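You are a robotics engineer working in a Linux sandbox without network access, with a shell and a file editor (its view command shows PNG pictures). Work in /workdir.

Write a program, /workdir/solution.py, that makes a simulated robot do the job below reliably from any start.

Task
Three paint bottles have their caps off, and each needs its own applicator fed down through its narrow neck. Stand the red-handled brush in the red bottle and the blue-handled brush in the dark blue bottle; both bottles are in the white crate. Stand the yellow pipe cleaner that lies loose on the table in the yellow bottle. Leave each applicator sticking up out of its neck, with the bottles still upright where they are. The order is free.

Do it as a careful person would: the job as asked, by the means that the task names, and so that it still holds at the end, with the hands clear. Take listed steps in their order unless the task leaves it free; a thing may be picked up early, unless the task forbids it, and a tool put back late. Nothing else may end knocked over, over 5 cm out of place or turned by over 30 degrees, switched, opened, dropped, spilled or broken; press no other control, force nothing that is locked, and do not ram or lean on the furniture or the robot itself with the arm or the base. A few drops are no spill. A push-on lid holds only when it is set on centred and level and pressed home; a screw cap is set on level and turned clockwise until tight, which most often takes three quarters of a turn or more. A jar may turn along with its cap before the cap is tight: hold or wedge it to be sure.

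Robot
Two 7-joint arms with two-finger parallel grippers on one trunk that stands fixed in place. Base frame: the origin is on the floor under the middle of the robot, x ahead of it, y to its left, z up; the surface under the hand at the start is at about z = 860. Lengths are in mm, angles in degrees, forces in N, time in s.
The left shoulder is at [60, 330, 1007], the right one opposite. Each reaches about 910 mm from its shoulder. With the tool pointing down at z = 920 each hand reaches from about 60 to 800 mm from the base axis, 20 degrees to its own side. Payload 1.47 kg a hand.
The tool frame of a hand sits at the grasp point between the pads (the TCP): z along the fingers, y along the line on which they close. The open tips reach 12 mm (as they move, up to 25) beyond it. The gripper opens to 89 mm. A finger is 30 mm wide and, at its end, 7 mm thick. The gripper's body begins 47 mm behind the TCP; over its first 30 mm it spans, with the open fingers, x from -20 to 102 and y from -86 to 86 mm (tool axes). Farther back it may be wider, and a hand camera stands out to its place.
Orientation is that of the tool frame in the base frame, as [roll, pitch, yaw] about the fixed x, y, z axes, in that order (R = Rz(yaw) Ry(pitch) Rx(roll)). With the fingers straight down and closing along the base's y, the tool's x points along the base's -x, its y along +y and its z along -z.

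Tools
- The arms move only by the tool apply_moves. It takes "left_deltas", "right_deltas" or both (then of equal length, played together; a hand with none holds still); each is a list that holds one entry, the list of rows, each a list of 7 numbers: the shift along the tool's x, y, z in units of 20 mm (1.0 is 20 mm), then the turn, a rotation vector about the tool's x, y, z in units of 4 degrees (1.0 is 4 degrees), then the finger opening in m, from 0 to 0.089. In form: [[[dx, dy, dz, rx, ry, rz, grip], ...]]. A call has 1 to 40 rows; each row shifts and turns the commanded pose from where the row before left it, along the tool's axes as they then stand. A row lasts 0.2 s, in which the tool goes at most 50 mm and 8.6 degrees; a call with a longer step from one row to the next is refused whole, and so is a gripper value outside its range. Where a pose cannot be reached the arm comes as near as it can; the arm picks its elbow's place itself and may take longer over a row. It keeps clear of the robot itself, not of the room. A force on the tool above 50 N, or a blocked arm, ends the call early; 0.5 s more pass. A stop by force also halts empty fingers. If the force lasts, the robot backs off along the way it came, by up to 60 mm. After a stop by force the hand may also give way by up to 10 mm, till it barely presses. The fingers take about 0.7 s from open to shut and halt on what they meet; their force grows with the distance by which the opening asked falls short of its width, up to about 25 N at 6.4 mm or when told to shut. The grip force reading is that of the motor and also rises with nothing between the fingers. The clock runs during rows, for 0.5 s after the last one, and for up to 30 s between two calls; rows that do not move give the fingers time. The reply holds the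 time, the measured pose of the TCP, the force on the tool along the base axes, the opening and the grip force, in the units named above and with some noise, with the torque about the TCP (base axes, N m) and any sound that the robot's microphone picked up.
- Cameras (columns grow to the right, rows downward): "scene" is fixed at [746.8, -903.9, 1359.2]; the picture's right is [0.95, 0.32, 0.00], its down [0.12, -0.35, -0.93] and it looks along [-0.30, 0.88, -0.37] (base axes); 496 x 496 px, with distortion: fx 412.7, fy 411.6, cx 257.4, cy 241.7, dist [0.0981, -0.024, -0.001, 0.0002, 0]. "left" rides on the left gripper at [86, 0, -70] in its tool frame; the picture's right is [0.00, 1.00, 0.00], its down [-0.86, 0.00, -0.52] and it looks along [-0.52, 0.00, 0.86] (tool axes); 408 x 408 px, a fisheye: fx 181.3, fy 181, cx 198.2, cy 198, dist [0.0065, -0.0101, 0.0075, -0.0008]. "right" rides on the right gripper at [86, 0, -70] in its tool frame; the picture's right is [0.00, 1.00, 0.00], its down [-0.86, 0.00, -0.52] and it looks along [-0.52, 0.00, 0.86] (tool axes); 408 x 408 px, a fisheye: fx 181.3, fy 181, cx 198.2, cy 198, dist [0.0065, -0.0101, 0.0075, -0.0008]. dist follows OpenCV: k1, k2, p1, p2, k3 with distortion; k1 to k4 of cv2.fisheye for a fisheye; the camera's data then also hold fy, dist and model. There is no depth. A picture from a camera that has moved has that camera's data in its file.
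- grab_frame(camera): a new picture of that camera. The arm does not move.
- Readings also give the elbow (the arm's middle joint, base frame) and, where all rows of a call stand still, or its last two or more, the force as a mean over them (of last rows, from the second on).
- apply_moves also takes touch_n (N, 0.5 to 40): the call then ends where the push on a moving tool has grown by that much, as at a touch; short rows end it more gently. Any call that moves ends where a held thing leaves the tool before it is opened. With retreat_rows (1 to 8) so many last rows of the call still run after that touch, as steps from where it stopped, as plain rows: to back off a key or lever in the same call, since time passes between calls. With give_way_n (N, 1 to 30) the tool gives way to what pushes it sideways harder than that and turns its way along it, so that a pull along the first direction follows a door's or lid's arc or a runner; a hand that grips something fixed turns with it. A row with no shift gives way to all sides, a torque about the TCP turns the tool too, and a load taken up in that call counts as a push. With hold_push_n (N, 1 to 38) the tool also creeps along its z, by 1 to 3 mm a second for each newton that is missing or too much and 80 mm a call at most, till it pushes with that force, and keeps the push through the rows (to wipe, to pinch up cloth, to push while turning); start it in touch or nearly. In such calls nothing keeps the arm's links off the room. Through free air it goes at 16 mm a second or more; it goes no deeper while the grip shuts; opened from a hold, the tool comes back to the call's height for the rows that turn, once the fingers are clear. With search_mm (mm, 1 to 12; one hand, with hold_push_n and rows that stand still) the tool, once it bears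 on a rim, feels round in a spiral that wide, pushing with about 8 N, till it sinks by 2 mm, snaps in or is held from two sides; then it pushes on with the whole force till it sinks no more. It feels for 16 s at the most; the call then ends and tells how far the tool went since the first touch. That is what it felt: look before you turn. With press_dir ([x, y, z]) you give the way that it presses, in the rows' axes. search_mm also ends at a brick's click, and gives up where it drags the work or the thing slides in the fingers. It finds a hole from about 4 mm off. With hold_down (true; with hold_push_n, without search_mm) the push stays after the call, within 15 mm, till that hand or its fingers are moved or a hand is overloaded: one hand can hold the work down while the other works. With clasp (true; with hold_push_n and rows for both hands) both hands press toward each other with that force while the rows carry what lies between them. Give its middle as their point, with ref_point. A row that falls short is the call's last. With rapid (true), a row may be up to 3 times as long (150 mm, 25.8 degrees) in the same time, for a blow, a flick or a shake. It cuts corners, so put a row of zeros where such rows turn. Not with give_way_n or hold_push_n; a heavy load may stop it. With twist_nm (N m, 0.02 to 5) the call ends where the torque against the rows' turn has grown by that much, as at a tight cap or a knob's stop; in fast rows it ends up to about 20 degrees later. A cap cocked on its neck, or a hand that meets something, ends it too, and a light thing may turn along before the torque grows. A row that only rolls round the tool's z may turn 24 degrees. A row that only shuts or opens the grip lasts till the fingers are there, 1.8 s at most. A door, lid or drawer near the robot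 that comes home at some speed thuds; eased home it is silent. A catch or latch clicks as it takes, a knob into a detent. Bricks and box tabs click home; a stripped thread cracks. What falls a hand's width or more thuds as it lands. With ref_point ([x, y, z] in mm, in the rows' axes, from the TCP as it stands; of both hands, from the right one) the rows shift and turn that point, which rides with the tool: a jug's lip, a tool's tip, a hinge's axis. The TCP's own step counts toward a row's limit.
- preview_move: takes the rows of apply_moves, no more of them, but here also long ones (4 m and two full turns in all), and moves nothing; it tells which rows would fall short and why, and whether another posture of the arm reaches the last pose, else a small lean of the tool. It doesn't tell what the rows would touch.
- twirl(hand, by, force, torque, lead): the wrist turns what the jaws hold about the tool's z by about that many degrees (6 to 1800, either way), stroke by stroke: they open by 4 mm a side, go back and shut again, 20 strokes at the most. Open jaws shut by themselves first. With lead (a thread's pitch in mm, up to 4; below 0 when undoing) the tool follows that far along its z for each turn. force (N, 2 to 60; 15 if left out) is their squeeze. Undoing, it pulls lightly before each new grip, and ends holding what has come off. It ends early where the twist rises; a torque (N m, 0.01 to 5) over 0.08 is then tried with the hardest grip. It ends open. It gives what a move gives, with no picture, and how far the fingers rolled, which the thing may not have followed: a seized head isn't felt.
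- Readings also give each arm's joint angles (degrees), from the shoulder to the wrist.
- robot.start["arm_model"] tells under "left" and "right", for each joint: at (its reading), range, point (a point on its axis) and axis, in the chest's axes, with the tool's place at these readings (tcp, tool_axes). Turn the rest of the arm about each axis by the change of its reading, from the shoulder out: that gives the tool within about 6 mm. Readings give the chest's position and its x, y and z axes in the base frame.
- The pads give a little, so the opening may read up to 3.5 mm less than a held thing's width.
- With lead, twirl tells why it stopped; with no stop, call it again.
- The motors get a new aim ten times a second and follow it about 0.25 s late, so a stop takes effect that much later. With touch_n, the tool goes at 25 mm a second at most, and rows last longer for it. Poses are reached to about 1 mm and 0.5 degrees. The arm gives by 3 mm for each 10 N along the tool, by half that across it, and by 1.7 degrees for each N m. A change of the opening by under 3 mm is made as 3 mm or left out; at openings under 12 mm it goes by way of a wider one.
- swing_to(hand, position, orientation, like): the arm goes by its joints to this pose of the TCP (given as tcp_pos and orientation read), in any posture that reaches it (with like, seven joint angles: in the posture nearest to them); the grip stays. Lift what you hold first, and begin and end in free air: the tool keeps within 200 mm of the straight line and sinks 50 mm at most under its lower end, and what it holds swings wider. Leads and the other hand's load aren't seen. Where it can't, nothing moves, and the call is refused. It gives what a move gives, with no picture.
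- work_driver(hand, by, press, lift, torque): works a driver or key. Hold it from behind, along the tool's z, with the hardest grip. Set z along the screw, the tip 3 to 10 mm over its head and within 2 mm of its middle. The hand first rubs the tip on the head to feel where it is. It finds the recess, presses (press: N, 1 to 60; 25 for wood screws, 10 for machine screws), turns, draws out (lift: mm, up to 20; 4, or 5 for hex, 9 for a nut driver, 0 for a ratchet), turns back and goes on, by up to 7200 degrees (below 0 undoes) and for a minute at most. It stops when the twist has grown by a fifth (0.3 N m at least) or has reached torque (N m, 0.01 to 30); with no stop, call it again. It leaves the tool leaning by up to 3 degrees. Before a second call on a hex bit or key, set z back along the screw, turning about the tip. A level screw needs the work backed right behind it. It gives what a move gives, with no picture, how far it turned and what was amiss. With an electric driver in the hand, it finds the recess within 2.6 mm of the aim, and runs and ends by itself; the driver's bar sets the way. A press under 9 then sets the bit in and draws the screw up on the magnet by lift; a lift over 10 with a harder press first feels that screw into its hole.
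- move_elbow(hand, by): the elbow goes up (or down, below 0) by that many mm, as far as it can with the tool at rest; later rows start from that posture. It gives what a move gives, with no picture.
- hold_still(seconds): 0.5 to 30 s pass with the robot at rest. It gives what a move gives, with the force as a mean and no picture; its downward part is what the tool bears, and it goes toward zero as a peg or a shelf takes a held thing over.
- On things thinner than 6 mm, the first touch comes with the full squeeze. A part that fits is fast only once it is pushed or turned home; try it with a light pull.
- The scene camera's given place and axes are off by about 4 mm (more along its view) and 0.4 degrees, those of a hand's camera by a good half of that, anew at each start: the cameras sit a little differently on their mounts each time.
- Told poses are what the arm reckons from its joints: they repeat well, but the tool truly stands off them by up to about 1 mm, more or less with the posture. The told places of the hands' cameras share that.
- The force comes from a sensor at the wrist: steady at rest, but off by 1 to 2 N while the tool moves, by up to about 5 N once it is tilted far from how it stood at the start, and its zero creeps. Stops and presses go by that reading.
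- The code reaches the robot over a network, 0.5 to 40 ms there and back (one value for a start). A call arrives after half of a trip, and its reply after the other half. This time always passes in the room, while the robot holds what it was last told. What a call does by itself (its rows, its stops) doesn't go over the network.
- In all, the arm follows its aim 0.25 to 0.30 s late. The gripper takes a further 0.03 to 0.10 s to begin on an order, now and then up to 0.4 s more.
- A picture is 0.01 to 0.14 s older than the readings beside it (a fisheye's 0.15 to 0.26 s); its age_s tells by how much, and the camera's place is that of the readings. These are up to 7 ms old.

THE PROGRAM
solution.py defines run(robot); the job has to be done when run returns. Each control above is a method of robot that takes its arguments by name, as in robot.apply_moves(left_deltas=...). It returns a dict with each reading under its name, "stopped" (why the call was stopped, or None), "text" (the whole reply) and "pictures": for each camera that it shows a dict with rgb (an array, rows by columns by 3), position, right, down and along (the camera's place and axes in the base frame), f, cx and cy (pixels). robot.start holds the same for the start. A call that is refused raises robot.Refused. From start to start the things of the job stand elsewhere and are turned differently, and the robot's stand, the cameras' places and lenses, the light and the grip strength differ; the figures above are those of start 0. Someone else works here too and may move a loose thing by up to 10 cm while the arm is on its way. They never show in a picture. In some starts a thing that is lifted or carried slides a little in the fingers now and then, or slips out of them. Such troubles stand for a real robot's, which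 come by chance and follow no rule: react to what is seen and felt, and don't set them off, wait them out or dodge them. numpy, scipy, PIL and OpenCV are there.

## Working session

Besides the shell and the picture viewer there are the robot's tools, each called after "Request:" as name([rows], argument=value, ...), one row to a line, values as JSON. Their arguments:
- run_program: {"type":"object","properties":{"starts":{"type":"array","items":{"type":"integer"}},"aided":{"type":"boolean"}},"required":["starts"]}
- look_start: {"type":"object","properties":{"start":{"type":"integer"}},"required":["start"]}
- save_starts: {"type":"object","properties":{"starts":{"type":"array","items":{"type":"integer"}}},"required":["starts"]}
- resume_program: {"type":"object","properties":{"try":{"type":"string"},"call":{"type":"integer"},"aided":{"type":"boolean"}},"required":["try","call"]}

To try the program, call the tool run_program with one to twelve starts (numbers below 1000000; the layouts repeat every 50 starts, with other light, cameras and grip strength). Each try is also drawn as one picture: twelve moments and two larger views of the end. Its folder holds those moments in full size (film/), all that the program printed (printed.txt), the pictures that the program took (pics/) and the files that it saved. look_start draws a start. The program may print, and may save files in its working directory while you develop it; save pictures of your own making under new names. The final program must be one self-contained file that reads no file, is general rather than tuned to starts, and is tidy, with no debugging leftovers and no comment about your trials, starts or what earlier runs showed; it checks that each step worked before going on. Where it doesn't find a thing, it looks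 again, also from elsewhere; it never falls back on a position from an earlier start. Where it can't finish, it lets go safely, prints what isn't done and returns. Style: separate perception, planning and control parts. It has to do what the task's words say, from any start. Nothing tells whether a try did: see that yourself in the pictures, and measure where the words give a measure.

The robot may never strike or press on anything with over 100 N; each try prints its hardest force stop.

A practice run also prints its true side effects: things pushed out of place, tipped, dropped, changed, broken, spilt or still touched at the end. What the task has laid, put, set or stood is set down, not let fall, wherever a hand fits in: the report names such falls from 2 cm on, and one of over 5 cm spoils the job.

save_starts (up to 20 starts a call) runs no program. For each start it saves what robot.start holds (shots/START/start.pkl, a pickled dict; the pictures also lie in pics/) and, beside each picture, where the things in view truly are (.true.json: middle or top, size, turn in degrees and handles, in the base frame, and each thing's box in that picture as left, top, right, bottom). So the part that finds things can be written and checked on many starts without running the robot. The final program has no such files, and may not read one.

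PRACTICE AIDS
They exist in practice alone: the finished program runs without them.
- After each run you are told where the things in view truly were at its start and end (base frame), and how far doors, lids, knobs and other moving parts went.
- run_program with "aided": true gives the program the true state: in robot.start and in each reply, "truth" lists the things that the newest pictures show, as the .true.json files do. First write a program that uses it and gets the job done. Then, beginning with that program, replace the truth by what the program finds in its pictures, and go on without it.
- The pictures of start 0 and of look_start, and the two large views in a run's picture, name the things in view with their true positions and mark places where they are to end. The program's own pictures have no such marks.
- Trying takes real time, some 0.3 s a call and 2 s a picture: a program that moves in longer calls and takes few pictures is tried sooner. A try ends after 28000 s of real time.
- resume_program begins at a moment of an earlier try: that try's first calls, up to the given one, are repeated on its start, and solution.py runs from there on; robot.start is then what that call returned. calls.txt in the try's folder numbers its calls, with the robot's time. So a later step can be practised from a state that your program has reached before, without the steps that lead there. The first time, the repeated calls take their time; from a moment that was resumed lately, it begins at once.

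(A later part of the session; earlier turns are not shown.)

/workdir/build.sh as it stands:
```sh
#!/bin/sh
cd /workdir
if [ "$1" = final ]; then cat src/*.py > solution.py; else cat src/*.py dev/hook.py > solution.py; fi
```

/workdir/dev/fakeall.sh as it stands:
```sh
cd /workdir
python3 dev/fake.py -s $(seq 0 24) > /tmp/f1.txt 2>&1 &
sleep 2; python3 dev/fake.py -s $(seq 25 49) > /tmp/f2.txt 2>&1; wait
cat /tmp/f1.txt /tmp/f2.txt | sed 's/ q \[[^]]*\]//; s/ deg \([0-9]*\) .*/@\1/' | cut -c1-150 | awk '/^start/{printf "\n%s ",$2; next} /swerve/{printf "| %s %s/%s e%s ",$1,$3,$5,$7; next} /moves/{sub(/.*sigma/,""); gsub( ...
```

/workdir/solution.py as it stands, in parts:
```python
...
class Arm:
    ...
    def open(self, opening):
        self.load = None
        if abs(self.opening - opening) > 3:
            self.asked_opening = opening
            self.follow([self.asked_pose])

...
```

```bash
cd /workdir && cat src/e_job.py
```

```text
# ============================================================== the job

WIDE_OPEN = 89.0
KINDS = (BLUE_BRUSH, RED_BRUSH, PIPE_CLEANER)  # the far bottle first, so that no brush is in the way

# Areas to search, as centre and reach, and sets of camera places that overlook them.
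FRONT = ((400.0, 0.0), (270.0, 380.0))
BACK = ((820.0, 50.0), (170.0, 250.0))
FRONT_EYES = (((300, 160), (380, 220), (380, 100), (450, 160), (520, 160)),
              ((330, 150), (440, 300), (590, 250), (580, 110)))
BACK_EYES = (((720, 150), (770, 60), (720, -30)),
             ((780, 220), (820, 120), (800, 20), (740, -110)))


class Job:
    """Does the steps in turn and keeps track of where the things are."""

    def __init__(self, robot):
        readings = dict(robot.start)
        self.left, self.right = Arm(robot, "left", readings), Arm(robot, "right", readings)
        self.lying = {}  # sticks on the table, by kind
        self.standing = {}  # sticks in their bottles, by kind
        self.necks = {}  # centres of the rims, by colour
        self.measured = None  # the colour of the neck that is known exactly
        self.decoys = []  # places that looked like a neck only from afar
        self.clutter = np.zeros((0, 4))

    # ---------------------------------------------------------- getting about

    def other(self, arm):
        return self.right if arm is self.left else self.left

    def freedom(self, arm, without=None, alone=False):
        """The arm among all that is known, but for one stick or bottle and, if alone, the other arm."""
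        spheres = [POLE, self.clutter]
        spheres += [bottle_balls(neck) for colour, neck in self.necks.items() if colour != without]
        spheres += [stick.balls() for kind, stick in self.lying.items() if kind != without]
        spheres += [stick.balls() + [0, 0, 0, 10] for stick in self.standing.values()]
        other = self.other(arm)
        if not alone:
            spheres.append(other.chain.body_balls(other.joints))
        return Freedom(arm.chain, arm.joints, np.vstack(spheres), arm.asked_opening, arm.load)

    def reach(self, arm, plans, retrace=False):
        """Swings the arm to the best plan to which there is a clear way; returns that plan, or None.

        With `retrace` it first goes back the way it came.
        """
        freedom, other = self.freedom(arm), self.other(arm)
        if other.load:
            freedom = freedom.beside(other.held.balls())
        for plan in islice(plans, 25):
            freedom = replace(freedom, joints=arm.joints)
            stops = freedom.route(plan.joints, [arm.way_back] if retrace else freedom.detours(plan.joints))
            if stops and all(map(arm.swing, stops[:-1])) and arm.swing(plan.joints, plan.pose):
                arm.way_back = [freedom.joints, *stops[:-1]][::-1]
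                return plan
        return None

    def travel(self, arm, plans, purpose):
        """Like `reach`, where it has to work; returns the plan's label."""
        plan = self.reach(arm, plans)
        if plan is None:
            raise Setback(f"the {arm.side} arm has no clear way to {purpose}")
        return plan.label

    def go_aside(self, arm):
        """Takes the arm out to its own side; tells whether it got there."""
        side = np.sign(arm.chain.shoulder[1])
        return side * arm.pose[1, 3] >= 450 or any(self.reach(arm, plan_rest(self.freedom(arm)), retrace)
                                                   for retrace in (False, True))

    def park(self, arm):
        """Like `go_aside`, where it has to work; if the arm is shut in, the other one goes first."""
        if not (self.go_aside(arm) or (self.go_aside(self.other(arm)) and self.go_aside(arm))):
            raise Setback(f"the {arm.side} arm has no clear way to rest")

    def get_clear(self):
        """After a setback: lifts whatever is low, straight out of where it is."""
        for arm in (self.left, self.right):
            if not arm.grips_something():
                arm.load = None
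            bottom = min(hand_bottom(arm.pose, arm.opening), arm.held.tip[2] if arm.load else np.inf)
            way = arm.held.axis if arm.load and arm.held.axis[2] > 0.8 else UP
            if bottom < SKYLINE + 15:
                arm.line(shifted(arm.pose, (SKYLINE + 25 - bottom) * way), 15)

    # ---------------------------------------------------------- finding things

    def survey(self, eyes):
        """Pictures of the front of the table, a list for each empty hand."""
        views = {arm: [] for arm in (self.left, self.right) if not arm.load}
        for (x, y), arm in product(eyes, views):
            arm.open(WIDE_OPEN)
            side = np.sign(arm.chain.shoulder[1])
            eye = np.array([x, side * y + 50, TABLE + 340])
            pose = with_camera_at(eye, reaching(eye, -20 * side, 75))
            if self.reach(arm, self.freedom(arm).plans([(0.0, pose, (), None)])):
                views[arm].append(arm.look())
        return [taken for taken in views.values() if taken]

    def search_table(self, enough):
        """Finds what lies on the table, the yellow bottle and what stands in the way, till `enough()`."""
        held = [arm.load.kind for arm in (self.left, self.right) if arm.load]
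        views = []
        for eyes in FRONT_EYES:
            groups = self.survey(eyes)
            views += sum(groups, [])
            if groups:
                self.lying = {kind: stick for kind in KINDS if kind not in (*self.standing, *held)
                              and (stick := find_lying(kind, views, *FRONT))}
                if self.measured != "yellow":
                    self.necks.update(find_necks(["yellow"], views, *FRONT, self.decoys))
                raised = np.vstack([find_clutter(group, *FRONT) for group in groups])
                self.clutter = columns(raised, self.necks.values())
            if enough():
                return

    def search_crate(self, arm, colour):
        views = []
        for eyes in BACK_EYES:
            for x, y in eyes:
                eye = np.array([x, y, TABLE + 370.0])
                if self.reach(arm, plan_look(self.freedom(arm), eye + [110, 0, -220], [(0.0, eye)], (35, 50))):
                    views.append(arm.look())
            if views:
                self.necks = {**find_necks(["blue", "red"], views, *BACK, self.decoys), **self.necks}
            if colour in self.necks:
                return

    def locate(self, kind):
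        """Sees to it that the stick's place on the table is known."""
        if kind not in self.lying:
            self.search_table(lambda: kind in self.lying and "yellow" in self.necks)
        if kind not in self.lying:
            raise Setback(f"the {kind.name} is not to be seen on the table")

    def measure_neck(self, colour):
        """Looks down the neck from close by, if it can with the hand that is going to feed it."""
        arm = self.right if self.left.load else self.left
        self.park(self.other(arm))
        arm.open(WIDE_OPEN)
        if colour == "yellow" and colour not in self.necks:
            self.search_table(lambda: colour in self.necks)
            self.park(self.other(arm))
        elif colour not in self.necks:
            self.search_crate(arm, colour)
        if colour not in self.necks:
            raise Setback(f"the {colour} bottle is not to be seen")
        neck, views = self.necks[colour], []
        back = azimuth(arm.chain.shoulder - neck)
        for offset in (55 * heading(back + 60), 55 * heading(back - 60), 5 * heading(back)):
            eyes = [(shift + lift, neck + offset + shift * heading(back) + (180 + lift) * UP)
                    for shift, lift in product((0, 20, 45), (0, 40))]
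            if self.reach(arm, plan_look(self.freedom(arm), neck, eyes, (30, 45, 60))):
                views.append(arm.look())
        exact = confirm_neck(colour, views, neck) if views else None
        if exact is None:
            self.decoys.append(self.necks.pop(colour))
            raise Setback(f"the {colour} bottle is not where it was seen")
        self.necks[colour], self.measured = exact, colour

    def measure_load(self, holder, watcher, pose, slide):
        """Moves the holder on to `pose` before the watcher's eye and corrects its load by what is seen.

        The stick may have slid by as much as `slide`.  Returns the two sightings.
        """
        first = watcher.look(), holder.pose
        holder.line(pose, 13)
        second = watcher.look(), holder.pose
        found = find_held(holder.load, [first, second], [second[0], first[0]], slide)
        if found is None:
            raise Setback(f"the {holder.load.kind.name} is not to be seen in the {holder.side} hand")
        holder.load = found
        return [first, second]

    # ---------------------------------------------------------- picking up

    def pinch(self, arm, kind, pose, sure):
        """Comes down on a lying stick, looking twice on the way; tells whether it is in the hand.

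        If its place is `sure`, it may be hidden by glare in these two pictures.
        """
        known, view = self.lying.pop(kind), arm.look()
        stick = find_lying(kind, [view], known.at(kind.length / 2), (130, 130))
        moved = not stick or min(stick.offset_from(known), stick.flipped().offset_from(known)) > kind.dyed_from + 20
        if moved and not sure:
            return False
        arm.open(PINCH_OPENING)
        blocked = arm.feel(between(arm.pose, shifted(pose, 30 * UP), 5.0), 4.0)
        stick = None if blocked else confirm_lying(known, arm.look()) or (known if sure else None)
        if stick and stick.axis @ known.axis < 0:
            self.lying[kind] = stick
        elif stick:
            pose = pinch_pose(stick, stick.place_of(pose[:3, 3]), np.sign(pose[:3, 0] @ stick.axis))
            arm.line(shifted(pose, 14 * UP), 12)
            near = shifted(pose, 3 * UP)
            arm.feel(between(arm.pose, near, 3.0) + between(near, shifted(pose, -3 * UP), 0.75))
            if arm.pose[2, 3] > near[2, 3] or not arm.grip(stick):
                arm.open(PINCH_OPENING)
        arm.line(rising(arm.pose))
        return arm.load is not None

    def lay_down(self, arm):
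        kind = arm.load.kind
        self.park(self.other(arm))
        pose = self.travel(arm, plan_lay_down(self.freedom(arm)), f"lay the {kind.name} down")
        near = shifted(pose, 15 * UP)
        arm.feel(between(arm.pose, near, 5.0) + between(near, pose, 1.5))
        if arm.pose[2, 3] > pose[2, 3] + 20:
            self.clutter = np.vstack([self.clutter, arm.held.balls()])
            raise Setback(f"something is in the way of laying the {kind.name} down")
        arm.open(PINCH_OPENING + 6)
        arm.line(rising(arm.pose))

    def pick_up(self, kind):
        """Ends with the stick in the right hand; one that lies awkwardly is first laid in the open."""
        _, lowest, highest = kind.pinch_at
        anywhere = np.arange(15, kind.length - 5, 8.0)
        last = None
        for _ in range(6):
            self.locate(kind)
            stick = self.lying[kind]
            for arm, places, margin in ((self.right, np.arange(lowest, highest + 1, 5.0), 6.0),
                                        (self.right, anywhere, 3.0), (self.left, anywhere, 3.0)):
                self.park(self.other(arm))
                arm.open(WIDE_OPEN)
                freedom = replace(self.freedom(arm, without=kind), opening=PINCH_OPENING)
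                if plan := self.reach(arm, plan_pinch(freedom, stick, places, margin)):
                    break
            else:
                del self.lying[kind]
                raise Setback(f"no hand can reach the {kind.name}")
            if self.pinch(arm, kind, plan.label, sure=last is not None and stick.offset_from(last) < 10):
                if places is not anywhere:
                    return
                self.lay_down(arm)
            last = stick
        raise Setback(f"the {kind.name} could not be picked up")

    # ---------------------------------------------------------- handing over

    def offer(self):
        """The right hand holds the stick upright at the station, and the left one sees how it sits."""
        giver, taker = self.right, self.left
        kind = giver.load.kind
        taker.open(WIDE_OPEN)
        for _ in range(3):
            self.park(taker)
            self.travel(giver, plan_offer(self.freedom(giver), self.freedom(taker, alone=True)), "offer its load")
            pose = backed_off(giver.pose, SIDESTEP)
            stick = giver.load.moved(backed_off(giver.pose, SIDESTEP / 2))
            freedom = self.freedom(taker).beside(stick.balls() + [0, 0, 0, SIDESTEP / 2])
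            plans = plan_side_view(freedom, pose, stick.tip, stick.at(kind.length + 10))
            self.travel(taker, plans, "see the offered stick")
            sightings = self.measure_load(giver, taker, pose, kind.dyed_from + 30)
            giver.load = right_way_round(giver.load, sightings)
            if not 5 < giver.load.place_of(FINGER_REACH * UP) < kind.hold_at - 40:
                self.lay_down(giver)
                raise Setback(f"the {kind.name} sits too far along in the right hand to be handed over")
            if angle_between(giver.held.axis, UP) < 12 and any(plan_take(self.freedom(taker), giver.held, giver.pose)):
                return
        raise Setback(f"the {kind.name} keeps turning in the right hand")

    def hand_over(self):
        giver, taker = self.right, self.left
        self.offer()
        taker.open(HOLD_OPENING)
        pose = self.travel(taker, plan_take(self.freedom(taker), giver.held, giver.pose), "take the stick")
        taker.line(backed_off(pose, 40), 15)
        taker.line(pose, 12)
        giver.check_load()
        stick = giver.held
        if not taker.grip(stick):
            taker.open(HOLD_OPENING)
            taker.line(backed_off(pose, 70))
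            raise Setback(f"the left hand missed the {stick.kind.name}")
        giver.open(HOLD_OPENING)
        giver.line(backed_off(giver.pose, WITHDRAWAL))
        taker.check_load()

    # ---------------------------------------------------------- feeding

    def aim(self, colour):
        """Brings the tip over the neck; returns the feed and a picture of the empty neck."""
        feeder, watcher = self.left, self.right
        for _ in range(4):
            self.park(watcher)
            watcher.open(WIDE_OPEN)
            plans = plan_feed(self.freedom(feeder, without=colour), self.freedom(watcher, alone=True),
                              self.necks[colour])
            feed = self.travel(feeder, plans, f"reach the {colour} bottle")
            self.travel(watcher, plan_watch(self.freedom(watcher), self.freedom(feeder), feed), "watch the neck")
            expected = feeder.load
            views = [view for view, _ in self.measure_load(feeder, watcher, feed.pose(expected, -HOVER), 35)]
            if not is_in_place(colour, views, feed.neck):
                self.measured = None
                raise Setback(f"the {colour} bottle is no longer to be seen where it was")
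            if feeder.load.offset_from(expected) < 18:
                feeder.line(feed.pose(feeder.load, -HOVER), 12)
                return feed, views[0]
        raise Setback(f"the {feeder.load.kind.name} keeps moving in the left hand")

    def enter(self, feed, backdrop):
        """Puts the tip through the neck."""
        feeder, name = self.left, self.left.load.kind.name
        feeder.line(feed.pose(feeder.load, -20), 10)
        if feeder.feel(feed.path(feeder.load, -20, 30, 2.5)):
            self.measured = None
            raise Setback(f"the {name} met something at the neck")
        seen = find_held(feeder.load, [(self.right.look(), feeder.pose)], [backdrop])
        if seen and distance_to_axis(seen.moved(feeder.pose), feed.neck) > NECK_RADIUS:
            self.measured = None
            raise Setback(f"the {name} went past the neck")

    def lower(self, feed):
        """Goes down till the tip touches the floor or the fingers are just over the rim."""
        feeder, load = self.left, self.left.load
        too_deep = BOTTLE_DEPTH + 22
        last = min(deepest_feed(load), too_deep)
        slow = min(last, BOTTLE_DEPTH) - 12
        touched = feeder.feel(feed.path(load, 30, slow, 5.0) + feed.path(load, slow, last, 1.0))
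        depth = feeder.held.place_of(feed.neck)
        if depth < slow - 5 or (not touched and last == too_deep):
            raise Setback(f"the {load.kind.name} found no floor where it should, at a depth of {depth:.0f} mm")
        if touched:
            feeder.line(shifted(feeder.pose, 1.5 * UP))

    def feed(self, kind):
        feeder, watcher = self.left, self.right
        feed, backdrop = self.aim(kind.colour)
        if deepest_feed(feeder.load) < kind.least_depth or feeder.opening > feeder.gripped_at + 1.5:
            self.lay_down(feeder)
            raise Setback(f"the {kind.name} sits badly in the left hand")
        self.enter(feed, backdrop)
        self.lower(feed)
        self.standing[kind] = feeder.held
        feeder.open(55.0)
        feeder.line(backed_off(feeder.pose, WITHDRAWAL), 15)
        if not is_standing(kind, feed.neck, watcher.look(), backdrop):
            self.go_aside(feeder)
            if not is_standing(kind, feed.neck, watcher.look(), backdrop):
                self.clutter = np.vstack([self.clutter, self.standing.pop(kind).balls()])
                raise Setback(f"the {kind.name} is not to be seen in the neck")

    # ---------------------------------------------------------- all of it

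    def stand(self, kind):
        """Carries on with one applicator from wherever it is now."""
        self.get_clear()
        if not (self.left.load or self.right.load):
            self.locate(kind)
        if self.measured != kind.colour:
            self.measure_neck(kind.colour)
        if not (self.left.load or self.right.load):
            self.pick_up(kind)
        if not self.left.load:
            self.hand_over()
        self.feed(kind)

    def let_go(self):
        """Lays down whatever is still in a hand."""
        self.get_clear()
        for arm in (self.left, self.right):
            if arm.load:
                self.lay_down(arm)

    def rest(self):
        self.get_clear()
        for arm in (self.right, self.left):
            self.park(arm)


def persist(step, tries):
    """Runs a step till it works, at most so many times."""
    for _ in range(tries):
        try:
            return step()
        except Setback as setback:
            print(f"Setback: {setback}.")


def run(robot):
    job = Job(robot)
    for kind in KINDS:
        for _ in range(2):
            if kind not in job.standing:
                persist(lambda: job.stand(kind), 4)
                persist(job.let_go, 3)
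    persist(job.rest, 3)
    missing = [kind for kind in KINDS if kind not in job.standing]
    for kind in missing:
        print(f"Not done: the {kind.name} does not stand in the {kind.colour} bottle.")
    if not missing:
        print("Done: all three applicators stand in their bottles.")
```

```bash
cd /workdir && cat src/c_planning.py
```

```text
# ============================================================== planning

POLE = balls([[-85.0, 0.0, z] for z in range(760, 1700, 30)], 35.0)
SKYLINE = TABLE + 170.0  # hands and loads travel above this height
PINCH_OPENING = 24.0
CARRY_HEIGHT = TABLE + 225.0  # of the TCP above a lying applicator
STATION = np.array([430.0, 0.0])  # where an applicator changes hands
HOLD_OPENING = 36.0
HOLD_ANGLE = 60.0  # between the feeding tool and the applicator
HOLD_DEPTH = 10.0  # of the applicator beyond the feeding TCP
SPREAD = 125.0  # between the headings of the two hands as they hand over
HOVER = 50.0  # of the tip over the neck
SIDESTEP = 26.0  # of a held applicator between the two pictures that measure it
WITHDRAWAL = 90.0  # of the fingers from an applicator that they have let go
LEAST_DEXTERITY = 12.0  # with less, joints line up and the hand may lurch sideways
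FEEDING_DEXTERITY = 22.0  # the least while an applicator goes down a neck


def hand_boxes(opening):
    """Boxes around a hand in its tool frame: their centres and half sizes."""
    spans = np.array([  # least x, most x, half width, least z, most z
        [-15, 15, opening / 2 + 11, -15, FINGER_REACH],  # fingers
        [-14, 14, opening / 2 + 26, -35, -15],  # knuckles
        [-14, 14, opening / 3 + 56, -85, -35],  # linkage
        [-26, 31, 52, -100, -45],  # body
        [-37, 37, 48, -155, -100],
        [-38, 38, 45, -300, -155],  # flange
        [-57, -25, 19, -119, -82],  # box on the back
        [75, 109, 17, -98, -60],  # camera
        [30, 80, 6, -130, -85]], float)  # camera stalk
    low = np.column_stack([spans[:, 0], -spans[:, 2], spans[:, 3]])
    high = np.column_stack([spans[:, 1], spans[:, 2], spans[:, 4]])
    return (low + high) / 2, (high - low) / 2


def hand_bottom(pose, opening):
    """The height of the hand's lowest corner."""
    centres, halves = hand_boxes(opening)
    return (transform(pose, centres)[:, 2] - halves @ np.abs(pose[2, :3])).min()


def hand_clearance(pose, opening, obstacles):
    """The least distance from the hand to any of the spheres."""
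    local = (obstacles[:, :3] - pose[:3, 3]) @ pose[:3, :3]
    near = np.linalg.norm(local + [0, 0, 120], axis=1) < 320
    centres, halves = hand_boxes(opening)
    outside = np.abs(local[near, None] - centres) - halves
    distance = np.linalg.norm(np.maximum(outside, 0), axis=2) + np.minimum(outside.max(axis=2), 0)
    return (distance - obstacles[near, 3:]).min(initial=100.0)


def ball_clearance(spheres, obstacles):
    squares = ((spheres[:, :3] ** 2).sum(1)[:, None] + (obstacles[:, :3] ** 2).sum(1)
               - 2 * spheres[:, :3] @ obstacles[:, :3].T)
    distance = np.sqrt(np.maximum(squares, 0)) - spheres[:, 3:] - obstacles[:, 3]
    return distance.min(initial=100.0)


class Chain:
    """The kinematics and the shape of one arm."""

    STRAIGHT_ELBOW = 23.0
    FOLDED_WRIST = 158.0  # beyond this the hand nears the forearm
    LEVER = 200.0  # weighs turns against shifts

    def __init__(self, start, side):
        model = start["arm_model"][side]
        chest = make_pose(start["chest position"], np.transpose(start["chest axes"]))
        self.zero = np.array(model["at"])
        self.low, self.high = np.array(model["range"], float).T
        self.points = transform(chest, model["point"])
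        self.axes = unit(model["axis"]) @ chest[:3, :3].T
        self.tool = chest @ pointing(model["tcp"], model["tool_axes"][2], model["tool_axes"][0])
        self.crosses = np.array([np.cross(np.eye(3), axis) for axis in self.axes])
        self.shoulder = self.points[1]
        self.column = balls(self.shoulder - np.outer(np.arange(0, 260, 30), UP), 55.0)
        self.low[3], self.high[5] = self.STRAIGHT_ELBOW + 8, self.FOLDED_WRIST

    def forward(self, joints):
        """Tool poses, joint points and joint axes for rows of joint angles."""
        angles = np.radians(np.atleast_2d(joints) - self.zero)[..., None, None]
        turns = np.eye(3) + np.sin(angles) * self.crosses + (1 - np.cos(angles)) * (self.crosses @ self.crosses)
        links = np.tile(np.eye(4), (len(angles), 7, 1, 1))
        links[..., :3, :3] = turns
        links[..., :3, 3] = self.points - np.einsum("njab,jb->nja", turns, self.points)
        for joint in range(1, 7):
            links[:, joint] = links[:, joint - 1] @ links[:, joint]
        points = np.einsum("njab,jb->nja", links[..., :3, :3], self.points) + links[..., :3, 3]
        axes = np.einsum("njab,jb->nja", links[..., :3, :3], self.axes)
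        return links[:, 6] @ self.tool, points, axes

    def jacobian(self, tools, points, axes):
        """How the tool shifts and turns with each joint, given what `forward` returns."""
        return np.concatenate([np.cross(axes, tools[:, None, :3, 3] - points), self.LEVER * axes], axis=2)

    def dexterity(self, joints):
        """How far the tool goes for a radian of the joints in its hardest direction; zero at a singularity."""
        return np.linalg.svd(self.jacobian(*self.forward(joints)), compute_uv=False)[:, -1]

    def solve(self, goal, joints, steps, tidy=0):
        """Damped least squares toward `goal`; the first `tidy` steps also raise the elbow."""
        joints = np.array(np.atleast_2d(joints), float)
        for step in range(steps + 1):
            tools, points, axes = self.forward(joints)
            spin = Rotation.from_matrix(goal[:3, :3] @ tools[:, :3, :3].transpose(0, 2, 1)).as_rotvec()
            error = np.hstack([goal[:3, 3] - tools[:, :3, 3], self.LEVER * spin])
            miss = np.linalg.norm(error, axis=1)
            if step == steps or (step >= tidy and miss.max() < 0.3):
                return joints, miss
            moves = self.jacobian(tools, points, axes)
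            inverse = moves @ np.linalg.inv(moves.transpose(0, 2, 1) @ moves + 60 * np.eye(6))
            error *= np.minimum(1, 90 / np.maximum(miss, 1e-9))[:, None]
            change = np.zeros_like(joints)
            if step < tidy:
                change = np.radians(np.clip(joints, self.low + 30, self.high - 30) - joints) * 0.3
                change[:, 2] -= 0.3 * np.radians(joints[:, 2])
                error -= np.einsum("nja,nj->na", moves, change)
            change += np.einsum("nja,na->nj", inverse, error)
            change *= np.minimum(1, 0.5 / np.abs(change).max(axis=1, keepdims=True).clip(1e-9))
            joints = np.clip(joints + np.degrees(change), self.low, self.high)

    def slack(self, joints):
        """How far the joints are from the nearest end of their ranges."""
        return np.minimum(joints - self.low, self.high - joints).min(axis=-1)

    def awkwardness(self, joints):
        """Grows as the elbow leaves its place on top, the arm twists and joints near their limits."""
        _, points, _ = self.forward(joints)
        line = unit(points[:, 5] - self.shoulder)
        elbow = points[:, 3] - self.shoulder
        elbow = unit(elbow - line * (elbow * line).sum(1, keepdims=True))
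        outward = unit(np.cross(UP, line))
        swivel = np.degrees(np.arcsin(np.abs((elbow * outward).sum(1))))
        swivel = np.where(elbow[:, 2] < -0.2, 180 - swivel, swivel)
        twist = 0.5 * np.maximum(np.abs(joints[:, 2]) - 60, 0) + 0.2 * np.abs(joints[:, 4])
        return 0.5 * swivel + twist + 2 * np.maximum(25 - self.slack(joints), 0)

    def postures(self, goal, now):
        """Distinct joint angles that reach `goal`, each with a cost, the best first."""
        base = self.axes[0, 2] * (azimuth(goal[:3, 3] - 200 * goal[:3, 2] - self.shoulder))
        seeds = [now] + [[base, -10, 0, 110, roll, pitch, spin]
                         for (roll, pitch), spin in product(((0, 70), (-90, 60), (90, 60), (0, -30)), (-110, 0, 110))]
        joints, miss = self.solve(goal, seeds, 45, tidy=30)
        joints = joints[(miss < 1) & (self.slack(joints) > 3)]
        if not len(joints):
            return []
        costs = self.awkwardness(joints) + 0.06 * np.abs(joints - now).sum(axis=1)
        found = []
        for index in np.argsort(costs):
            if all(np.abs(joints[index] - other).max() > 15 for _, other in found):
                found.append((costs[index], joints[index]))
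        return found

    def track(self, joints, poses, dexterity=LEAST_DEXTERITY):
        """The joint angles along a path of poses, or None where the arm cannot follow it steadily."""
        path = []
        for pose in poses:
            (joints,), (miss,) = self.solve(pose, joints, 8)
            if miss > 1 or self.slack(joints) < 2 or self.dexterity(joints) < dexterity:
                return None
            path.append(joints)

    def swings_wide(self, first, last):
        """Whether the tool strays far from the straight line between two postures."""
        points = self.forward(np.linspace(first, last, 15))[0][:, :3, 3]
        strays = np.linalg.norm(points - np.linspace(points[0], points[-1], 15), axis=1).max()
        return strays > 150 or points[:, 2].min() < min(points[0, 2], points[-1, 2]) - 35

    def link_balls(self, joints):
        """Spheres around the arm from the upper arm to the wrist."""
        (tool,), (points,), (axes,) = self.forward(joints)
        elbow, wrist = points[3], points[5]
        knee = wrist + axes[4] * ((elbow - wrist) @ axes[4])
        head = tool[:3, 3] + tool[:3, 2] * ((wrist - tool[:3, 3]) @ tool[:3, 2])
        return np.vstack([balls(np.linspace(self.shoulder, points[2], 6), 70.0),
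                          balls([elbow, knee], 66.0),
                          balls(np.linspace(knee, wrist, 9)[1:-1], 58.0),
                          balls([wrist + offset * axes[5] for offset in (-45, 0, 45)], 47.0),
                          balls([(wrist + head) / 2], 46.0)])

    def body_balls(self, joints):
        """Spheres around the whole arm with its hand, as the other arm has to see it."""
        (tool,), _, _ = self.forward(joints)
        hand = np.array([[0, 0, 5, 28], [0, 0, -25, 34], [0, 35, -65, 36], [0, -35, -65, 36], [0, 0, -100, 58],
                         [0, 0, -150, 48], [0, 0, -200, 45], [0, 0, -255, 45], [92, 0, -80, 24]], float)
        return np.vstack([self.link_balls(joints), self.column, balls(transform(tool, hand[:, :3]), hand[:, 3])])


@dataclass(frozen=True)
class Plan:
    """Where an arm is to go.  The label tells what it is to do from there."""
    cost: float
    pose: np.ndarray
    joints: np.ndarray
    label: object


@dataclass
class Freedom:
    """What one arm may do just now."""
    chain: Chain
    joints: np.ndarray
    obstacles: np.ndarray
    opening: float
    load: Stick = None  # in the tool frame

    def beside(self, *spheres):
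        return replace(self, obstacles=np.vstack([self.obstacles, *spheres]))

    def clearance(self, path, at_work=False):
        """The least room around the arm along a joint path.

        At work the hand may go down among the things, and its load is meant to meet them.
        """
        least = 100.0
        for joints, tool in zip(np.atleast_2d(path), self.chain.forward(path)[0]):
            spheres = self.chain.link_balls(joints)
            upper_arm = np.vstack([spheres[:6], self.chain.column]) + [0, 0, 0, 30]
            if self.load and not at_work:
                spheres = np.vstack([spheres, self.load.moved(tool).balls()])
            least = min(least, ball_clearance(spheres, self.obstacles),
                        hand_clearance(tool, self.opening, np.vstack([self.obstacles, upper_arm])))
            if not at_work:
                outer = spheres[np.linalg.norm(spheres[:, :3] - self.chain.shoulder, axis=1) > 200]
                bottom = min(hand_bottom(tool, self.opening), (outer[:, 2] - outer[:, 3]).min())
                least = min(least, bottom - SKYLINE)
        return least

    def posture(self, pose, then=(), margin=15.0):
        """Cost and angles of the best clear posture for `pose` from which the work `then` is clear too."""
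        if min(hand_clearance(p, self.opening, self.obstacles) for p in (pose, *then)) < margin:
            return None
        options = []
        for cost, joints in self.chain.postures(pose, self.joints)[:3]:
            path = self.chain.track(joints, (pose, *then))
            room = -1 if path is None else min(self.clearance(path, at_work=True), self.clearance(path[0]))
            if room >= margin:
                strain = max(12 - self.chain.slack(path).min(), 0) + 0.15 * np.abs(np.diff(path, axis=0)).sum()
                options.append((cost + strain + max(30 - room, 0), joints))
        return min(options, key=lambda option: option[0], default=None)

    def plans(self, candidates, margin=15.0):
        """Yields a plan for each (penalty, pose, work after it, label) that can be done, the best first."""
        waiting = []
        for penalty, pose, then, label in sorted(candidates, key=lambda candidate: candidate[0]):
            while waiting and waiting[0].cost < penalty + 15:
                yield waiting.pop(0)
            if found := self.posture(pose, then, margin):
                waiting.append(Plan(penalty + found[0], pose, found[1], label))
                waiting.sort(key=lambda plan: plan.cost)
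        yield from waiting

    def swing_is_clear(self, first, last, margin):
        return self.clearance(np.linspace(first, last, int(np.abs(last - first).max() / 4) + 2)) >= margin

    def detours(self, goal):
        """Yields lists of postures by which the arm might get to `goal`, the nearest first."""
        now = self.joints
        yield []
        first, middle, last = self.chain.forward([now, (now + goal) / 2, goal])[0]
        inward = unit((self.chain.shoulder - middle[:3, 3]) * [1, 1, 0])
        outward = np.array([0.0, np.sign(self.chain.shoulder[1]), 0.0])
        for lift, pull, spread in ((0, 0, 0), (60, 0, 0), (60, 100, 0), (0, 0, 120), (120, 0, 0), (60, 0, 200),
                                   (120, 150, 0), (200, 80, 0), (150, 0, 300)):
            detour = lift * UP + pull * inward + spread * outward
            (via,), _ = self.chain.solve(shifted(middle, detour), (now + goal) / 2, 12)
            (leave,), _ = self.chain.solve(shifted(first, detour), now, 12)
            (enter,), _ = self.chain.solve(shifted(last, detour), goal, 12)
            yield from ([via], [leave], [enter], [leave, via, enter])

    def route(self, goal, ways):
        """Postures to swing through by the first of the `ways` that is clear, ending with `goal`, or None."""
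        margin = min(20.0, self.clearance([self.joints, goal]) - 3)
        for way in ways:
            stops = [*way, goal]
            if all(self.swing_is_clear(a, b, margin) for a, b in zip([self.joints] + stops, stops)):
                return stops
        return None


def plan_rest(freedom):
    """Plans to keep the arm out on its own side."""
    side = np.sign(freedom.chain.shoulder[1])
    places = [(shift + lift, [330, side * (470 + shift), TABLE + 340 + lift])
              for shift, lift in product((0, 80), (0, 60))]
    return freedom.plans([(penalty, reaching(place, 20 * side, 75), (), None) for penalty, place in places])


# -------------------------------------------------------------- looking

def plan_look(freedom, targets, eyes, dips):
    """Plans to see the targets from one of the (penalty, camera place), a little above the picture's middle."""
    candidates = []
    for (penalty, eye), dip, swerve in product(eyes, dips, (0, 25, -25, 50, -50, 80, -80)):
        pose = reaching(eye, azimuth(eye - freedom.chain.shoulder) + swerve, dip)
        sights = unit(np.atleast_2d(targets) - eye)
        x, y, z = sights.mean(axis=0) @ pose[:3, :3]
        for roll in (0.0, 0.6 * np.degrees(np.arctan2(-y, np.hypot(x, z)))):
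            axes = pose[:3, :3] @ turn(UP, roll)
            right, down, along = (sights @ axes @ CAMERA_AXES).T
            aside, above = np.degrees(np.arctan2([right, -down], along))
            off = np.hypot(aside, above - 12).max()
            behind_hand = (above < -16) | ((above < -3) & (np.abs(aside) > 12))
            if off < 40 and not behind_hand.any():
                cost = penalty + 0.15 * abs(swerve) + 0.02 * off ** 2 + 0.1 * abs(roll)
                candidates.append((cost, with_camera_at(eye, make_pose(eye, axes)), (), None))
    return freedom.plans(candidates, margin=18.0)


def plan_side_view(freedom, tool, foot, top):
    """Plans to see an upright stick from `foot` to `top`, across the plane of the fingers that hold it."""
    angles = (45, 65, 90, 110, 125, 140, -45, -65, -90, -110, -125, -140)
    eyes = [(0.6 * abs(abs(angle) - 90) + 0.15 * (distance - 150) + 0.1 * lift,
             top + lift * UP + distance * heading(azimuth(tool[:3, 2]) + angle))
            for angle, distance, lift in product(angles, (150, 190, 230), (25, 60))]
    return plan_look(freedom, [foot, top], eyes, (5, 15, 28))


# -------------------------------------------------------------- picking up and laying down

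def pinch_pose(stick, place, camera_side):
    """The tool pose, straight down with the finger tips on the table, around a lying stick."""
    point = stick.at(place)
    return pointing([point[0], point[1], TABLE + FINGER_REACH], -UP, camera_side * stick.axis)


def rising(pose):
    return shifted(pose, max(CARRY_HEIGHT - pose[2, 3], 0.0) * UP)


def plan_pinch(freedom, stick, places, margin):
    """Plans that end above a clear pinch; the label is the pinching pose."""
    candidates = []
    for place, side in product(places, (1, -1)):
        pose = pinch_pose(stick, place, side)
        way_down = between(rising(pose), pose, 25)
        room = min(hand_clearance(p, freedom.opening, freedom.obstacles) for p in way_down)
        if room >= margin:
            penalty = 0.4 * abs(place - stick.kind.pinch_at[0]) + 3 * max(22 - room, 0)
            candidates.append((penalty, rising(pose), way_down, pose))
    return freedom.plans(candidates, margin)


def holding_pose(load, tip, axis, ahead):
    """The tool pose that puts `load` at `tip` along `axis`, the fingers pointing toward `ahead`."""
    return pointing(tip, axis, ahead) @ np.linalg.inv(pointing(load.tip, load.axis, UP))


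def plan_lay_down(freedom):
    """Plans that end above a free spot for the load; the label is the pose in which it lies there."""
    load, candidates = freedom.load, []
    for x, y, direction in product((330, 380, 430), (-120, -60, 0, 60, 120), range(0, 360, 45)):
        pose = holding_pose(load, [x, y, 0] - load.kind.length / 2 * heading(direction), heading(direction), -UP)
        spheres = load.moved(pose).balls()
        bottom = min(hand_bottom(pose, freedom.opening), (spheres[:, 2] - spheres[:, 3]).min())
        pose = shifted(pose, (TABLE - bottom) * UP)
        room = ball_clearance(load.moved(pose).balls(), freedom.obstacles)
        if room > 25:
            above = shifted(pose, 200 * UP)
            candidates.append((100 - room + 0.1 * np.hypot(x - 380, y), above, between(above, pose, 40), pose))
    return freedom.plans(candidates)


# -------------------------------------------------------------- handing over

def station_pose(load, direction):
    """The pose in which the picking hand holds its load upright, tip down, for the other hand."""
    pose = holding_pose(load, [*STATION, SKYLINE + 35], UP, heading(direction))
    return shifted(pose, max(SKYLINE + 30 - hand_bottom(pose, 0.0), 0.0) * UP)


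def hold_pose(stick, direction):
    """The pose in which the feeding hand, coming toward `direction`, grips the upper end."""
    ahead = across(heading(direction), stick.axis)
    z = np.sin(np.radians(HOLD_ANGLE)) * ahead - np.cos(np.radians(HOLD_ANGLE)) * stick.axis
    return pointing(stick.at(stick.kind.hold_at) - HOLD_DEPTH * z, z, stick.axis)


def plan_take(freedom, stick, giving_pose):
    """Plans from which to close in on the offered stick; the label is the gripping pose."""
    candidates = []
    for swerve in (0, 15, -15, -35):
        pose = hold_pose(stick, azimuth(giving_pose[:3, 2]) - SPREAD + swerve)
        ready = backed_off(pose, 70)
        candidates.append((abs(swerve), ready, between(ready, pose, 35), pose))
    apart = np.linalg.norm(freedom.obstacles[:, :3] - giving_pose[:3, 3], axis=1) > 40
    return replace(freedom, obstacles=freedom.obstacles[apart], opening=HOLD_OPENING).plans(candidates, margin=5.0)


def plan_offer(giver, taker):
    """Plans to hold the load at the station in a way that suits both arms."""
    candidates = []
    for bias in (0, 15, -15, 30, -30):
        pose = station_pose(giver.load, SPREAD / 2 + bias)
        found = giver.posture(pose)
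        takes = plan_take(taker.beside(giver.chain.body_balls(found[1])), giver.load.moved(pose), pose) if found else ()
        candidates += [(take.cost + 0.3 * abs(bias), pose, (), None) for take in islice(takes, 1)]
    return giver.plans(candidates)


# -------------------------------------------------------------- feeding

@dataclass(frozen=True)
class Feed:
    """The way into a neck: the fingers point toward `direction`, the stick leans back by `lean`."""
    neck: np.ndarray
    direction: float
    lean: float

    def pose(self, load, depth):
        """The tool pose with the tip `depth` down the neck; the lean fades so that it misses the wall."""
        lean = min(np.radians(self.lean), np.arctan2(10.0, max(depth, 1.0)))
        axis = np.cos(lean) * UP - np.sin(lean) * heading(self.direction)
        return holding_pose(load, self.neck - depth * axis, axis, heading(self.direction))

    def path(self, load, first, last, step):
        depths = np.linspace(first, last, int(np.ceil(abs(last - first) / step)) + 2)[1:]
        return [self.pose(load, depth) for depth in depths]

    def way_in(self, load, step):
        return [self.pose(load, -HOVER)] + self.path(load, -HOVER, min(deepest_feed(load), BOTTLE_DEPTH), step)

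    def way_in_and_out(self, load, step):
        poses = self.way_in(load, step)
        return poses + between(poses[-1], backed_off(poses[-1], WITHDRAWAL), step)

    def waiting_pose(self, load):
        return shifted(self.pose(load, -HOVER), -SIDESTEP * heading(self.direction))


def deepest_feed(load):
    """How deep the tip can go with the fingers still clear of the rim."""
    corners = np.array([[x, 0, FINGER_REACH] for x in (-15, 15)])
    return ((corners - load.tip) @ load.axis).min() - 2.5


def plan_watch(watcher, feeder, feed):
    """Plans to see the load go into the neck, out of the way of the feeder, which waits over it."""
    load = feeder.load
    poses = [feed.waiting_pose(load)] + feed.way_in_and_out(load, 60)
    postures = feeder.chain.track(feeder.joints, poses)
    bodies = map(feeder.chain.body_balls, [feeder.joints] if postures is None else postures)
    watcher = watcher.beside(load.moved(poses[0]).balls(), load.moved(poses[1]).balls(), *bodies)
    return plan_side_view(watcher, poses[1], feed.neck, feed.neck + 160 * UP)


def plan_feed(feeder, watcher, neck):
    """Plans that end with the load waiting over this neck, where it can be watched; the label is the feed."""
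    load, candidates = feeder.load, []
    for swerve, lean in product((0, 22, -22, 35, -35, 60, -60), (0, 6, 12, 18)):
        feed = Feed(neck, azimuth(neck - feeder.chain.shoulder) + swerve, lean)
        penalty = 0.4 * abs(swerve) + 0.7 * lean + 6 * max(lean - 12, 0)
        candidates.append((penalty, feed.waiting_pose(load), feed.way_in_and_out(load, 25), feed))
    return (plan for plan in feeder.plans(candidates, margin=6.0)
            if feeder.chain.track(plan.joints, plan.label.way_in(load, 15), FEEDING_DEXTERITY) is not None
            and any(plan_watch(watcher, replace(feeder, joints=plan.joints), plan.label)))
```

```bash
cd /workdir && cat src/d_control.py; cat dev/hook.py; cat src/*.py > /tmp/new.py; diff /tmp/solution_final2.py /tmp/new.py
```

```text
# ============================================================== control

class Arm:
    """Moves one arm.  Both arms share the latest readings."""

    def __init__(self, robot, side, readings):
        self.robot, self.side, self.readings = robot, side, readings
        self.chain = Chain(robot.start, side)
        self.asked_pose, self.asked_opening = self.pose, self.opening
        self.gripped_at = None  # the opening as the fingers shut on the load
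        self.mount_error = None  # of the camera, in the tool frame
        self.load = None  # the stick in the fingers, in the tool frame
        self.way_back = []  # the postures that it came through, the latest first

    @property
    def pose(self):
        angles = self.readings[self.side + "_orientation"]
        return make_pose(self.readings[self.side + "_tcp_pos"],
                         Rotation.from_euler("xyz", angles, degrees=True).as_matrix())

    @property
    def joints(self):
        return np.array(self.readings[self.side + "_joint angles"])

    @property
    def opening(self):
        return self.readings[self.side + "_opening"]

    @property
    def held(self):
        """The load in the base frame."""
        return self.load.moved(self.pose)

    def grips_something(self):
        return 0.7 < self.opening < 14

    def check_load(self):
        if self.load and not self.grips_something():
            name, self.load = self.load.kind.name, None
            raise Setback(f"the {name} slipped out of the {self.side} hand")

    def rows(self, poses):
        rows, last = [], self.asked_pose
        for pose in poses:
            step = np.linalg.inv(last) @ pose
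            spin = Rotation.from_matrix(step[:3, :3]).as_rotvec(degrees=True)
            rows.append([*map(float, step[:3, 3] / 20), *map(float, spin / 4), self.asked_opening / 1000])
            last = pose
        return rows

    def note(self, reply, pose):
        """Takes in the reply to a move toward `pose`."""
        self.readings.update(reply)
        distance, angle = gap(self.pose, pose)
        self.asked_pose = self.pose if reply["stopped"] or distance > 4 or angle > 1.5 else pose
        self.check_load()

    def follow(self, poses, **options):
        """Goes through closely spaced poses; tells why it stopped early, or None."""
        for first in range(0, len(poses), 40):
            part = poses[first:first + 40]
            try:
                self.note(self.robot.apply_moves(**{self.side + "_deltas": [self.rows(part)]}, **options), part[-1])
            except self.robot.Refused as refusal:
                raise Setback(f"the {self.side} arm would not move: {refusal}") from None
            if self.readings["stopped"]:
                break
        return self.readings["stopped"]

    def expect(self, pose):
        distance, angle = gap(self.pose, pose)
        if distance > 8 or angle > 4:
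            raise Setback(f"the {self.side} hand ended {distance:.0f} mm and {angle:.0f} degrees off its aim"
                          f" (stopped: {self.readings['stopped']})")

    def line(self, pose, step=30.0):
        """Goes straight to `pose` through free air."""
        self.follow(between(self.asked_pose, pose, step, 6.0))
        self.expect(pose)

    def feel(self, poses, force=2.5):
        """Follows the poses; tells whether a touch ended the move."""
        return self.follow(poses, touch_n=force) is not None

    def swing(self, joints, pose=None, halvings=4):
        """Goes by the joints, in halves if the swing is wide or refused; tells whether it got there."""
        pose = self.chain.forward(joints)[0][0] if pose is None else pose
        if not self.chain.swings_wide(self.joints, joints):
            try:
                self.note(self.robot.swing_to(hand=self.side, position=pose[:3, 3].tolist(),
                                              orientation=roll_pitch_yaw(pose), like=joints.tolist()), pose)
                self.expect(pose)
                return True
            except self.robot.Refused:
                if np.abs(joints - self.joints).max() < 25:
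                    return False
        return (halvings > 0 and self.swing((self.joints + joints) / 2, None, halvings - 1)
                and self.swing(joints, pose, halvings - 1))

    def open(self, opening):
        self.load = None
        if abs(self.opening - opening) > 3:
            self.asked_opening = opening
            self.follow([self.asked_pose])

    def grip(self, stick):
        """Shuts the fingers on a stick; tells whether they caught it."""
        self.asked_opening = 0.0
        if self.follow([self.asked_pose]):
            self.follow([self.asked_pose])
        if self.grips_something():
            self.load, self.gripped_at = stick.moved(np.linalg.inv(self.pose)), self.opening
        return self.load is not None

    def look(self):
        picture = self.robot.grab_frame(camera=self.side)["pictures"][self.side]
        if self.mount_error is None:
            self.mount_error = find_mount_error(View(picture, self.pose, self.opening, np.zeros(3)))
        return View(picture, self.pose, self.opening, self.mount_error)

# ---- development recorder
import pickle as _pickle, time as _time, traceback as _tb
_seen = []; _notes = []; _depth = [0]; _rec = [None]
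def _freeze(x):
    if isinstance(x, View): return ('@view', [n for n, e in enumerate(_rec[0].log, 1) if e[0] == 'grab_frame' and e[2]['pictures'][e[1]['camera']]['rgb'] is x.rgb][0])
    if isinstance(x, Kind): return ('@kind', x.name)
    if isinstance(x, Stick): return ('@stick', x.kind.name, x.tip, x.axis, x.bend)
    if isinstance(x, Match): return ('@match', x.score, _freeze(x.stick))
    if isinstance(x, (list, tuple)): return [_freeze(y) for y in x]
    return x
def _spy(f):
    def g(*a, **k):
        _depth[0] += 1
        try: r = f(*a, **k)
        finally: _depth[0] -= 1
        if not _depth[0]: _seen.append((f.__name__, len(_rec[0].log), _freeze(a), _freeze(r), [fr.name for fr in _tb.extract_stack()[:-1] if fr.filename.endswith('solution.py')]))
        return r
    return g
for _n in 'find_lying confirm_lying find_held right_way_round fit_hook find_necks confirm_neck is_in_place is_standing find_clutter'.split():
    if _n in globals(): globals()[_n] = _spy(globals()[_n])
_print = print
def print(*a):
    if a and str(a[0]).startswith(('Setback', 'Not done', 'Done')): _notes.append(f'#{len(_rec[0].log)} {a[0]}')
    _print(*a)
class _Rec:
    def __init__(s, robot):
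        s._r = robot; s.start = robot.start; s.Refused = robot.Refused; s.log = []; s.truth = robot.start.get('truth')
    def __getattr__(s, name):
        f = getattr(s._r, name)
        def call(**k):
            who = [fr.name for fr in _tb.extract_stack()[:-1] if fr.filename.endswith('solution.py')]
            try: r = f(**k)
            except s.Refused as e:
                s.log.append((name, k, str(e), who)); print(f'  #{len(s.log)} refused', name, e); raise
            s.log.append((name, k, r, who))
            if 'truth' in r: s.truth = r['truth']
            if name in ('apply_moves', 'swing_to'):
                for h in ('left', 'right'):
                    if k.get('hand') == h or h + '_deltas' in k:
                        extra = [l for l in r['text'].split('\n') if 'sound' in l or 'heard' in l]
                        print(f"  #{len(s.log)} {r['time']:.0f}s {name[:5]} {'/'.join(w for w in who[2:] if w not in ('follow',))} {h[0]}", r[h + '_tcp_pos'], 'q', [int(x) for x in r[h + '_joint angles']], 'F', r[h + '_ft_force'], 'w', r[h + '_opening'], (r['stopped'] or '')[:90], *extra)
            elif name == 'grab_frame':
                print(f"  #{len(s.log)} pic {k['camera']} {'/'.join(who[2:])}")
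            return r
        return call
_run = run
def run(robot):
    rec = _rec[0] = _Rec(robot); t = _time.process_time()
    try: _run(rec)
    finally:
        _pickle.dump((robot.start, rec.log), open('log.pkl', 'wb')); _pickle.dump(_seen, open('seen.pkl', 'wb'))
        _print(' ' * 2600); _print('\n'.join(_notes)); _print('cpu', round(_time.process_time() - t, 1))
849,850c849,850
<     def route(self, goal):
<         """Postures to swing through, ending with `goal`, or None."""
---
>     def detours(self, goal):
>         """Yields lists of postures by which the arm might get to `goal`, the nearest first."""
852,854c852
<         margin = min(20.0, self.clearance([now, goal]) - 3)
<         if self.swing_is_clear(now, goal, margin):
<             return [goal]
---
>         yield []
864,866c862,870
<             for stops in ([via, goal], [leave, goal], [enter, goal], [leave, via, enter, goal]):
<                 if all(self.swing_is_clear(a, b, margin) for a, b in zip([now] + stops, stops)):
<                     return stops
---
>             yield from ([via], [leave], [enter], [leave, via, enter])
> 
>     def route(self, goal, ways):
>         """Postures to swing through by the first of the `ways` that is clear, ending with `goal`, or None."""
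>         margin = min(20.0, self.clearance([self.joints, goal]) - 3)
>         for way in ways:
>             stops = [*way, goal]
>             if all(self.swing_is_clear(a, b, margin) for a, b in zip([self.joints] + stops, stops)):
>                 return stops
869a874,881
> def plan_rest(freedom):
>     """Plans to keep the arm out on its own side."""
>     side = np.sign(freedom.chain.shoulder[1])
>     places = [(shift + lift, [330, side * (470 + shift), TABLE + 340 + lift])
>               for shift, lift in product((0, 80), (0, 60))]
>     return freedom.plans([(penalty, reaching(place, 20 * side, 75), (), None) for penalty, place in places])
> 
> 
1051a1064
>         self.way_back = []  # the postures that it came through, the latest first
1203,1204c1216,1220
<     def reach(self, arm, plans):
<         """Swings the arm to the best plan to which there is a clear way; returns that plan, or None."""
---
>     def reach(self, arm, plans, retrace=False):
>         """Swings the arm to the best plan to which there is a clear way; returns that plan, or None.
> 
>         With `retrace` it first goes back the way it came.
>         """
1209c1225,1226
<             stops = replace(freedom, joints=arm.joints).route(plan.joints)
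---
>             freedom = replace(freedom, joints=arm.joints)
>             stops = freedom.route(plan.joints, [arm.way_back] if retrace else freedom.detours(plan.joints))
1210a1228
>                 arm.way_back = [freedom.joints, *stops[:-1]][::-1]
1221c1239,1240
<     def park(self, arm):
---
>     def go_aside(self, arm):
>         """Takes the arm out to its own side; tells whether it got there."""
1223,1227c1242,1248
<         if side * arm.pose[1, 3] < 450:
<             places = [(shift + lift, [330, side * (470 + shift), TABLE + 340 + lift])
<                       for shift, lift in product((0, 80), (0, 60))]
<             candidates = [(penalty, reaching(place, 20 * side, 75), (), None) for penalty, place in places]
<             self.travel(arm, self.freedom(arm).plans(candidates), "rest")
---
>         return side * arm.pose[1, 3] >= 450 or any(self.reach(arm, plan_rest(self.freedom(arm)), retrace)
>                                                    for retrace in (False, True))
> 
>     def park(self, arm):
>         """Like `go_aside`, where it has to work; if the arm is shut in, the other one goes first."""
>         if not (self.go_aside(arm) or (self.go_aside(self.other(arm)) and self.go_aside(arm))):
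>             raise Setback(f"the {arm.side} arm has no clear way to rest")
1492c1513
<             self.park(feeder)
---
>             self.go_aside(feeder)
```

```bash
cd /workdir && ./build.sh && python3 -c "import ast;ast.parse(open('solution.py').read())" && nproc && (sh dev/fakeall.sh > /tmp/fakeall_new.txt 2>&1 &) ; sleep 1; echo started; cat dev/p.sh; cat dev/events.py | head -40
```

```text
2
started
#!/bin/sh
# p.sh run from to
sed 's/persist\/<lambda>\/stand\///; s/travel\/reach\/swing/~/; s/ stopped in row/ STOP/' /workdir/runs/$1/printed.txt | sed -n "$2,$3p" | cut -c1-${4:-150}
"""Jumps of things that no hand held, and slides in the fingers."""
import sys,os; sys.path.insert(0,'/workdir/dev')
from lib import *
for d in [d for a in sys.argv[1:] for d in sorted(glob.glob(f'/workdir/runs/{a}*'))]:
    start,log=pickle.load(open(d+'/log.pkl','rb')); last={}; r=start; out=[]
    for n,e in enumerate(log,1):
        if not isinstance(e[2],dict): continue
        if 'left_tcp_pos' in e[2]: r=e[2]
        for t in e[2].get('truth',[]):
            if t['name'] not in ('art brush','pipe cleaner','paint yellow','paint red','paint blue','paint bowl','mixing pot','scribbled scrap','foil dish'): continue
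            c=np.array(t.get('centre',t.get('top'))); key=t['name']
            if key=='pipe cleaner' and c[0]>700: continue
            if key=='paint bowl' and abs(c[2]-918)>2: continue
            if key=='art brush':
                ts=[x for x in e[2]['truth'] if x['name']==key]
                if len(ts)<2: continue
                key+=str([x is t for x in ts].index(True))
            hands={h:transform(np.linalg.inv(pose_of(r,h)),c) for h in ('left','right') if 0.7<r[h+'_opening']<14 and np.linalg.norm(c-r[h+'_tcp_pos'])<130}
            if key in last:
                c0,h0,n0=last[key]; common=set(hands)&set(h0)
                if common:
                    h=common.pop(); dd=hands[h]-h0[h]
                    if np.linalg.norm(dd)>4: out.append(f"  #{n} {'/'.join(e[3][4:])[:45]} {key} SLID in {h} by {dd}")
                elif not hands and np.linalg.norm(c-c0)>6 and not (c[2]>940 and 'feed' in e[3]+log[n0-1][3]):
                    out.append(f"  #{n0}-{n} {'/'.join(e[3][4:])[:45]} {key} {'FELL' if h0 else 'MOVED'} {c0} -> {c} yaw {t['yaw']} R{r['right_tcp_pos']}")
            last[key]=c,hands,n
    print(os.path.basename(d)); out and print('\n'.join(out))
```

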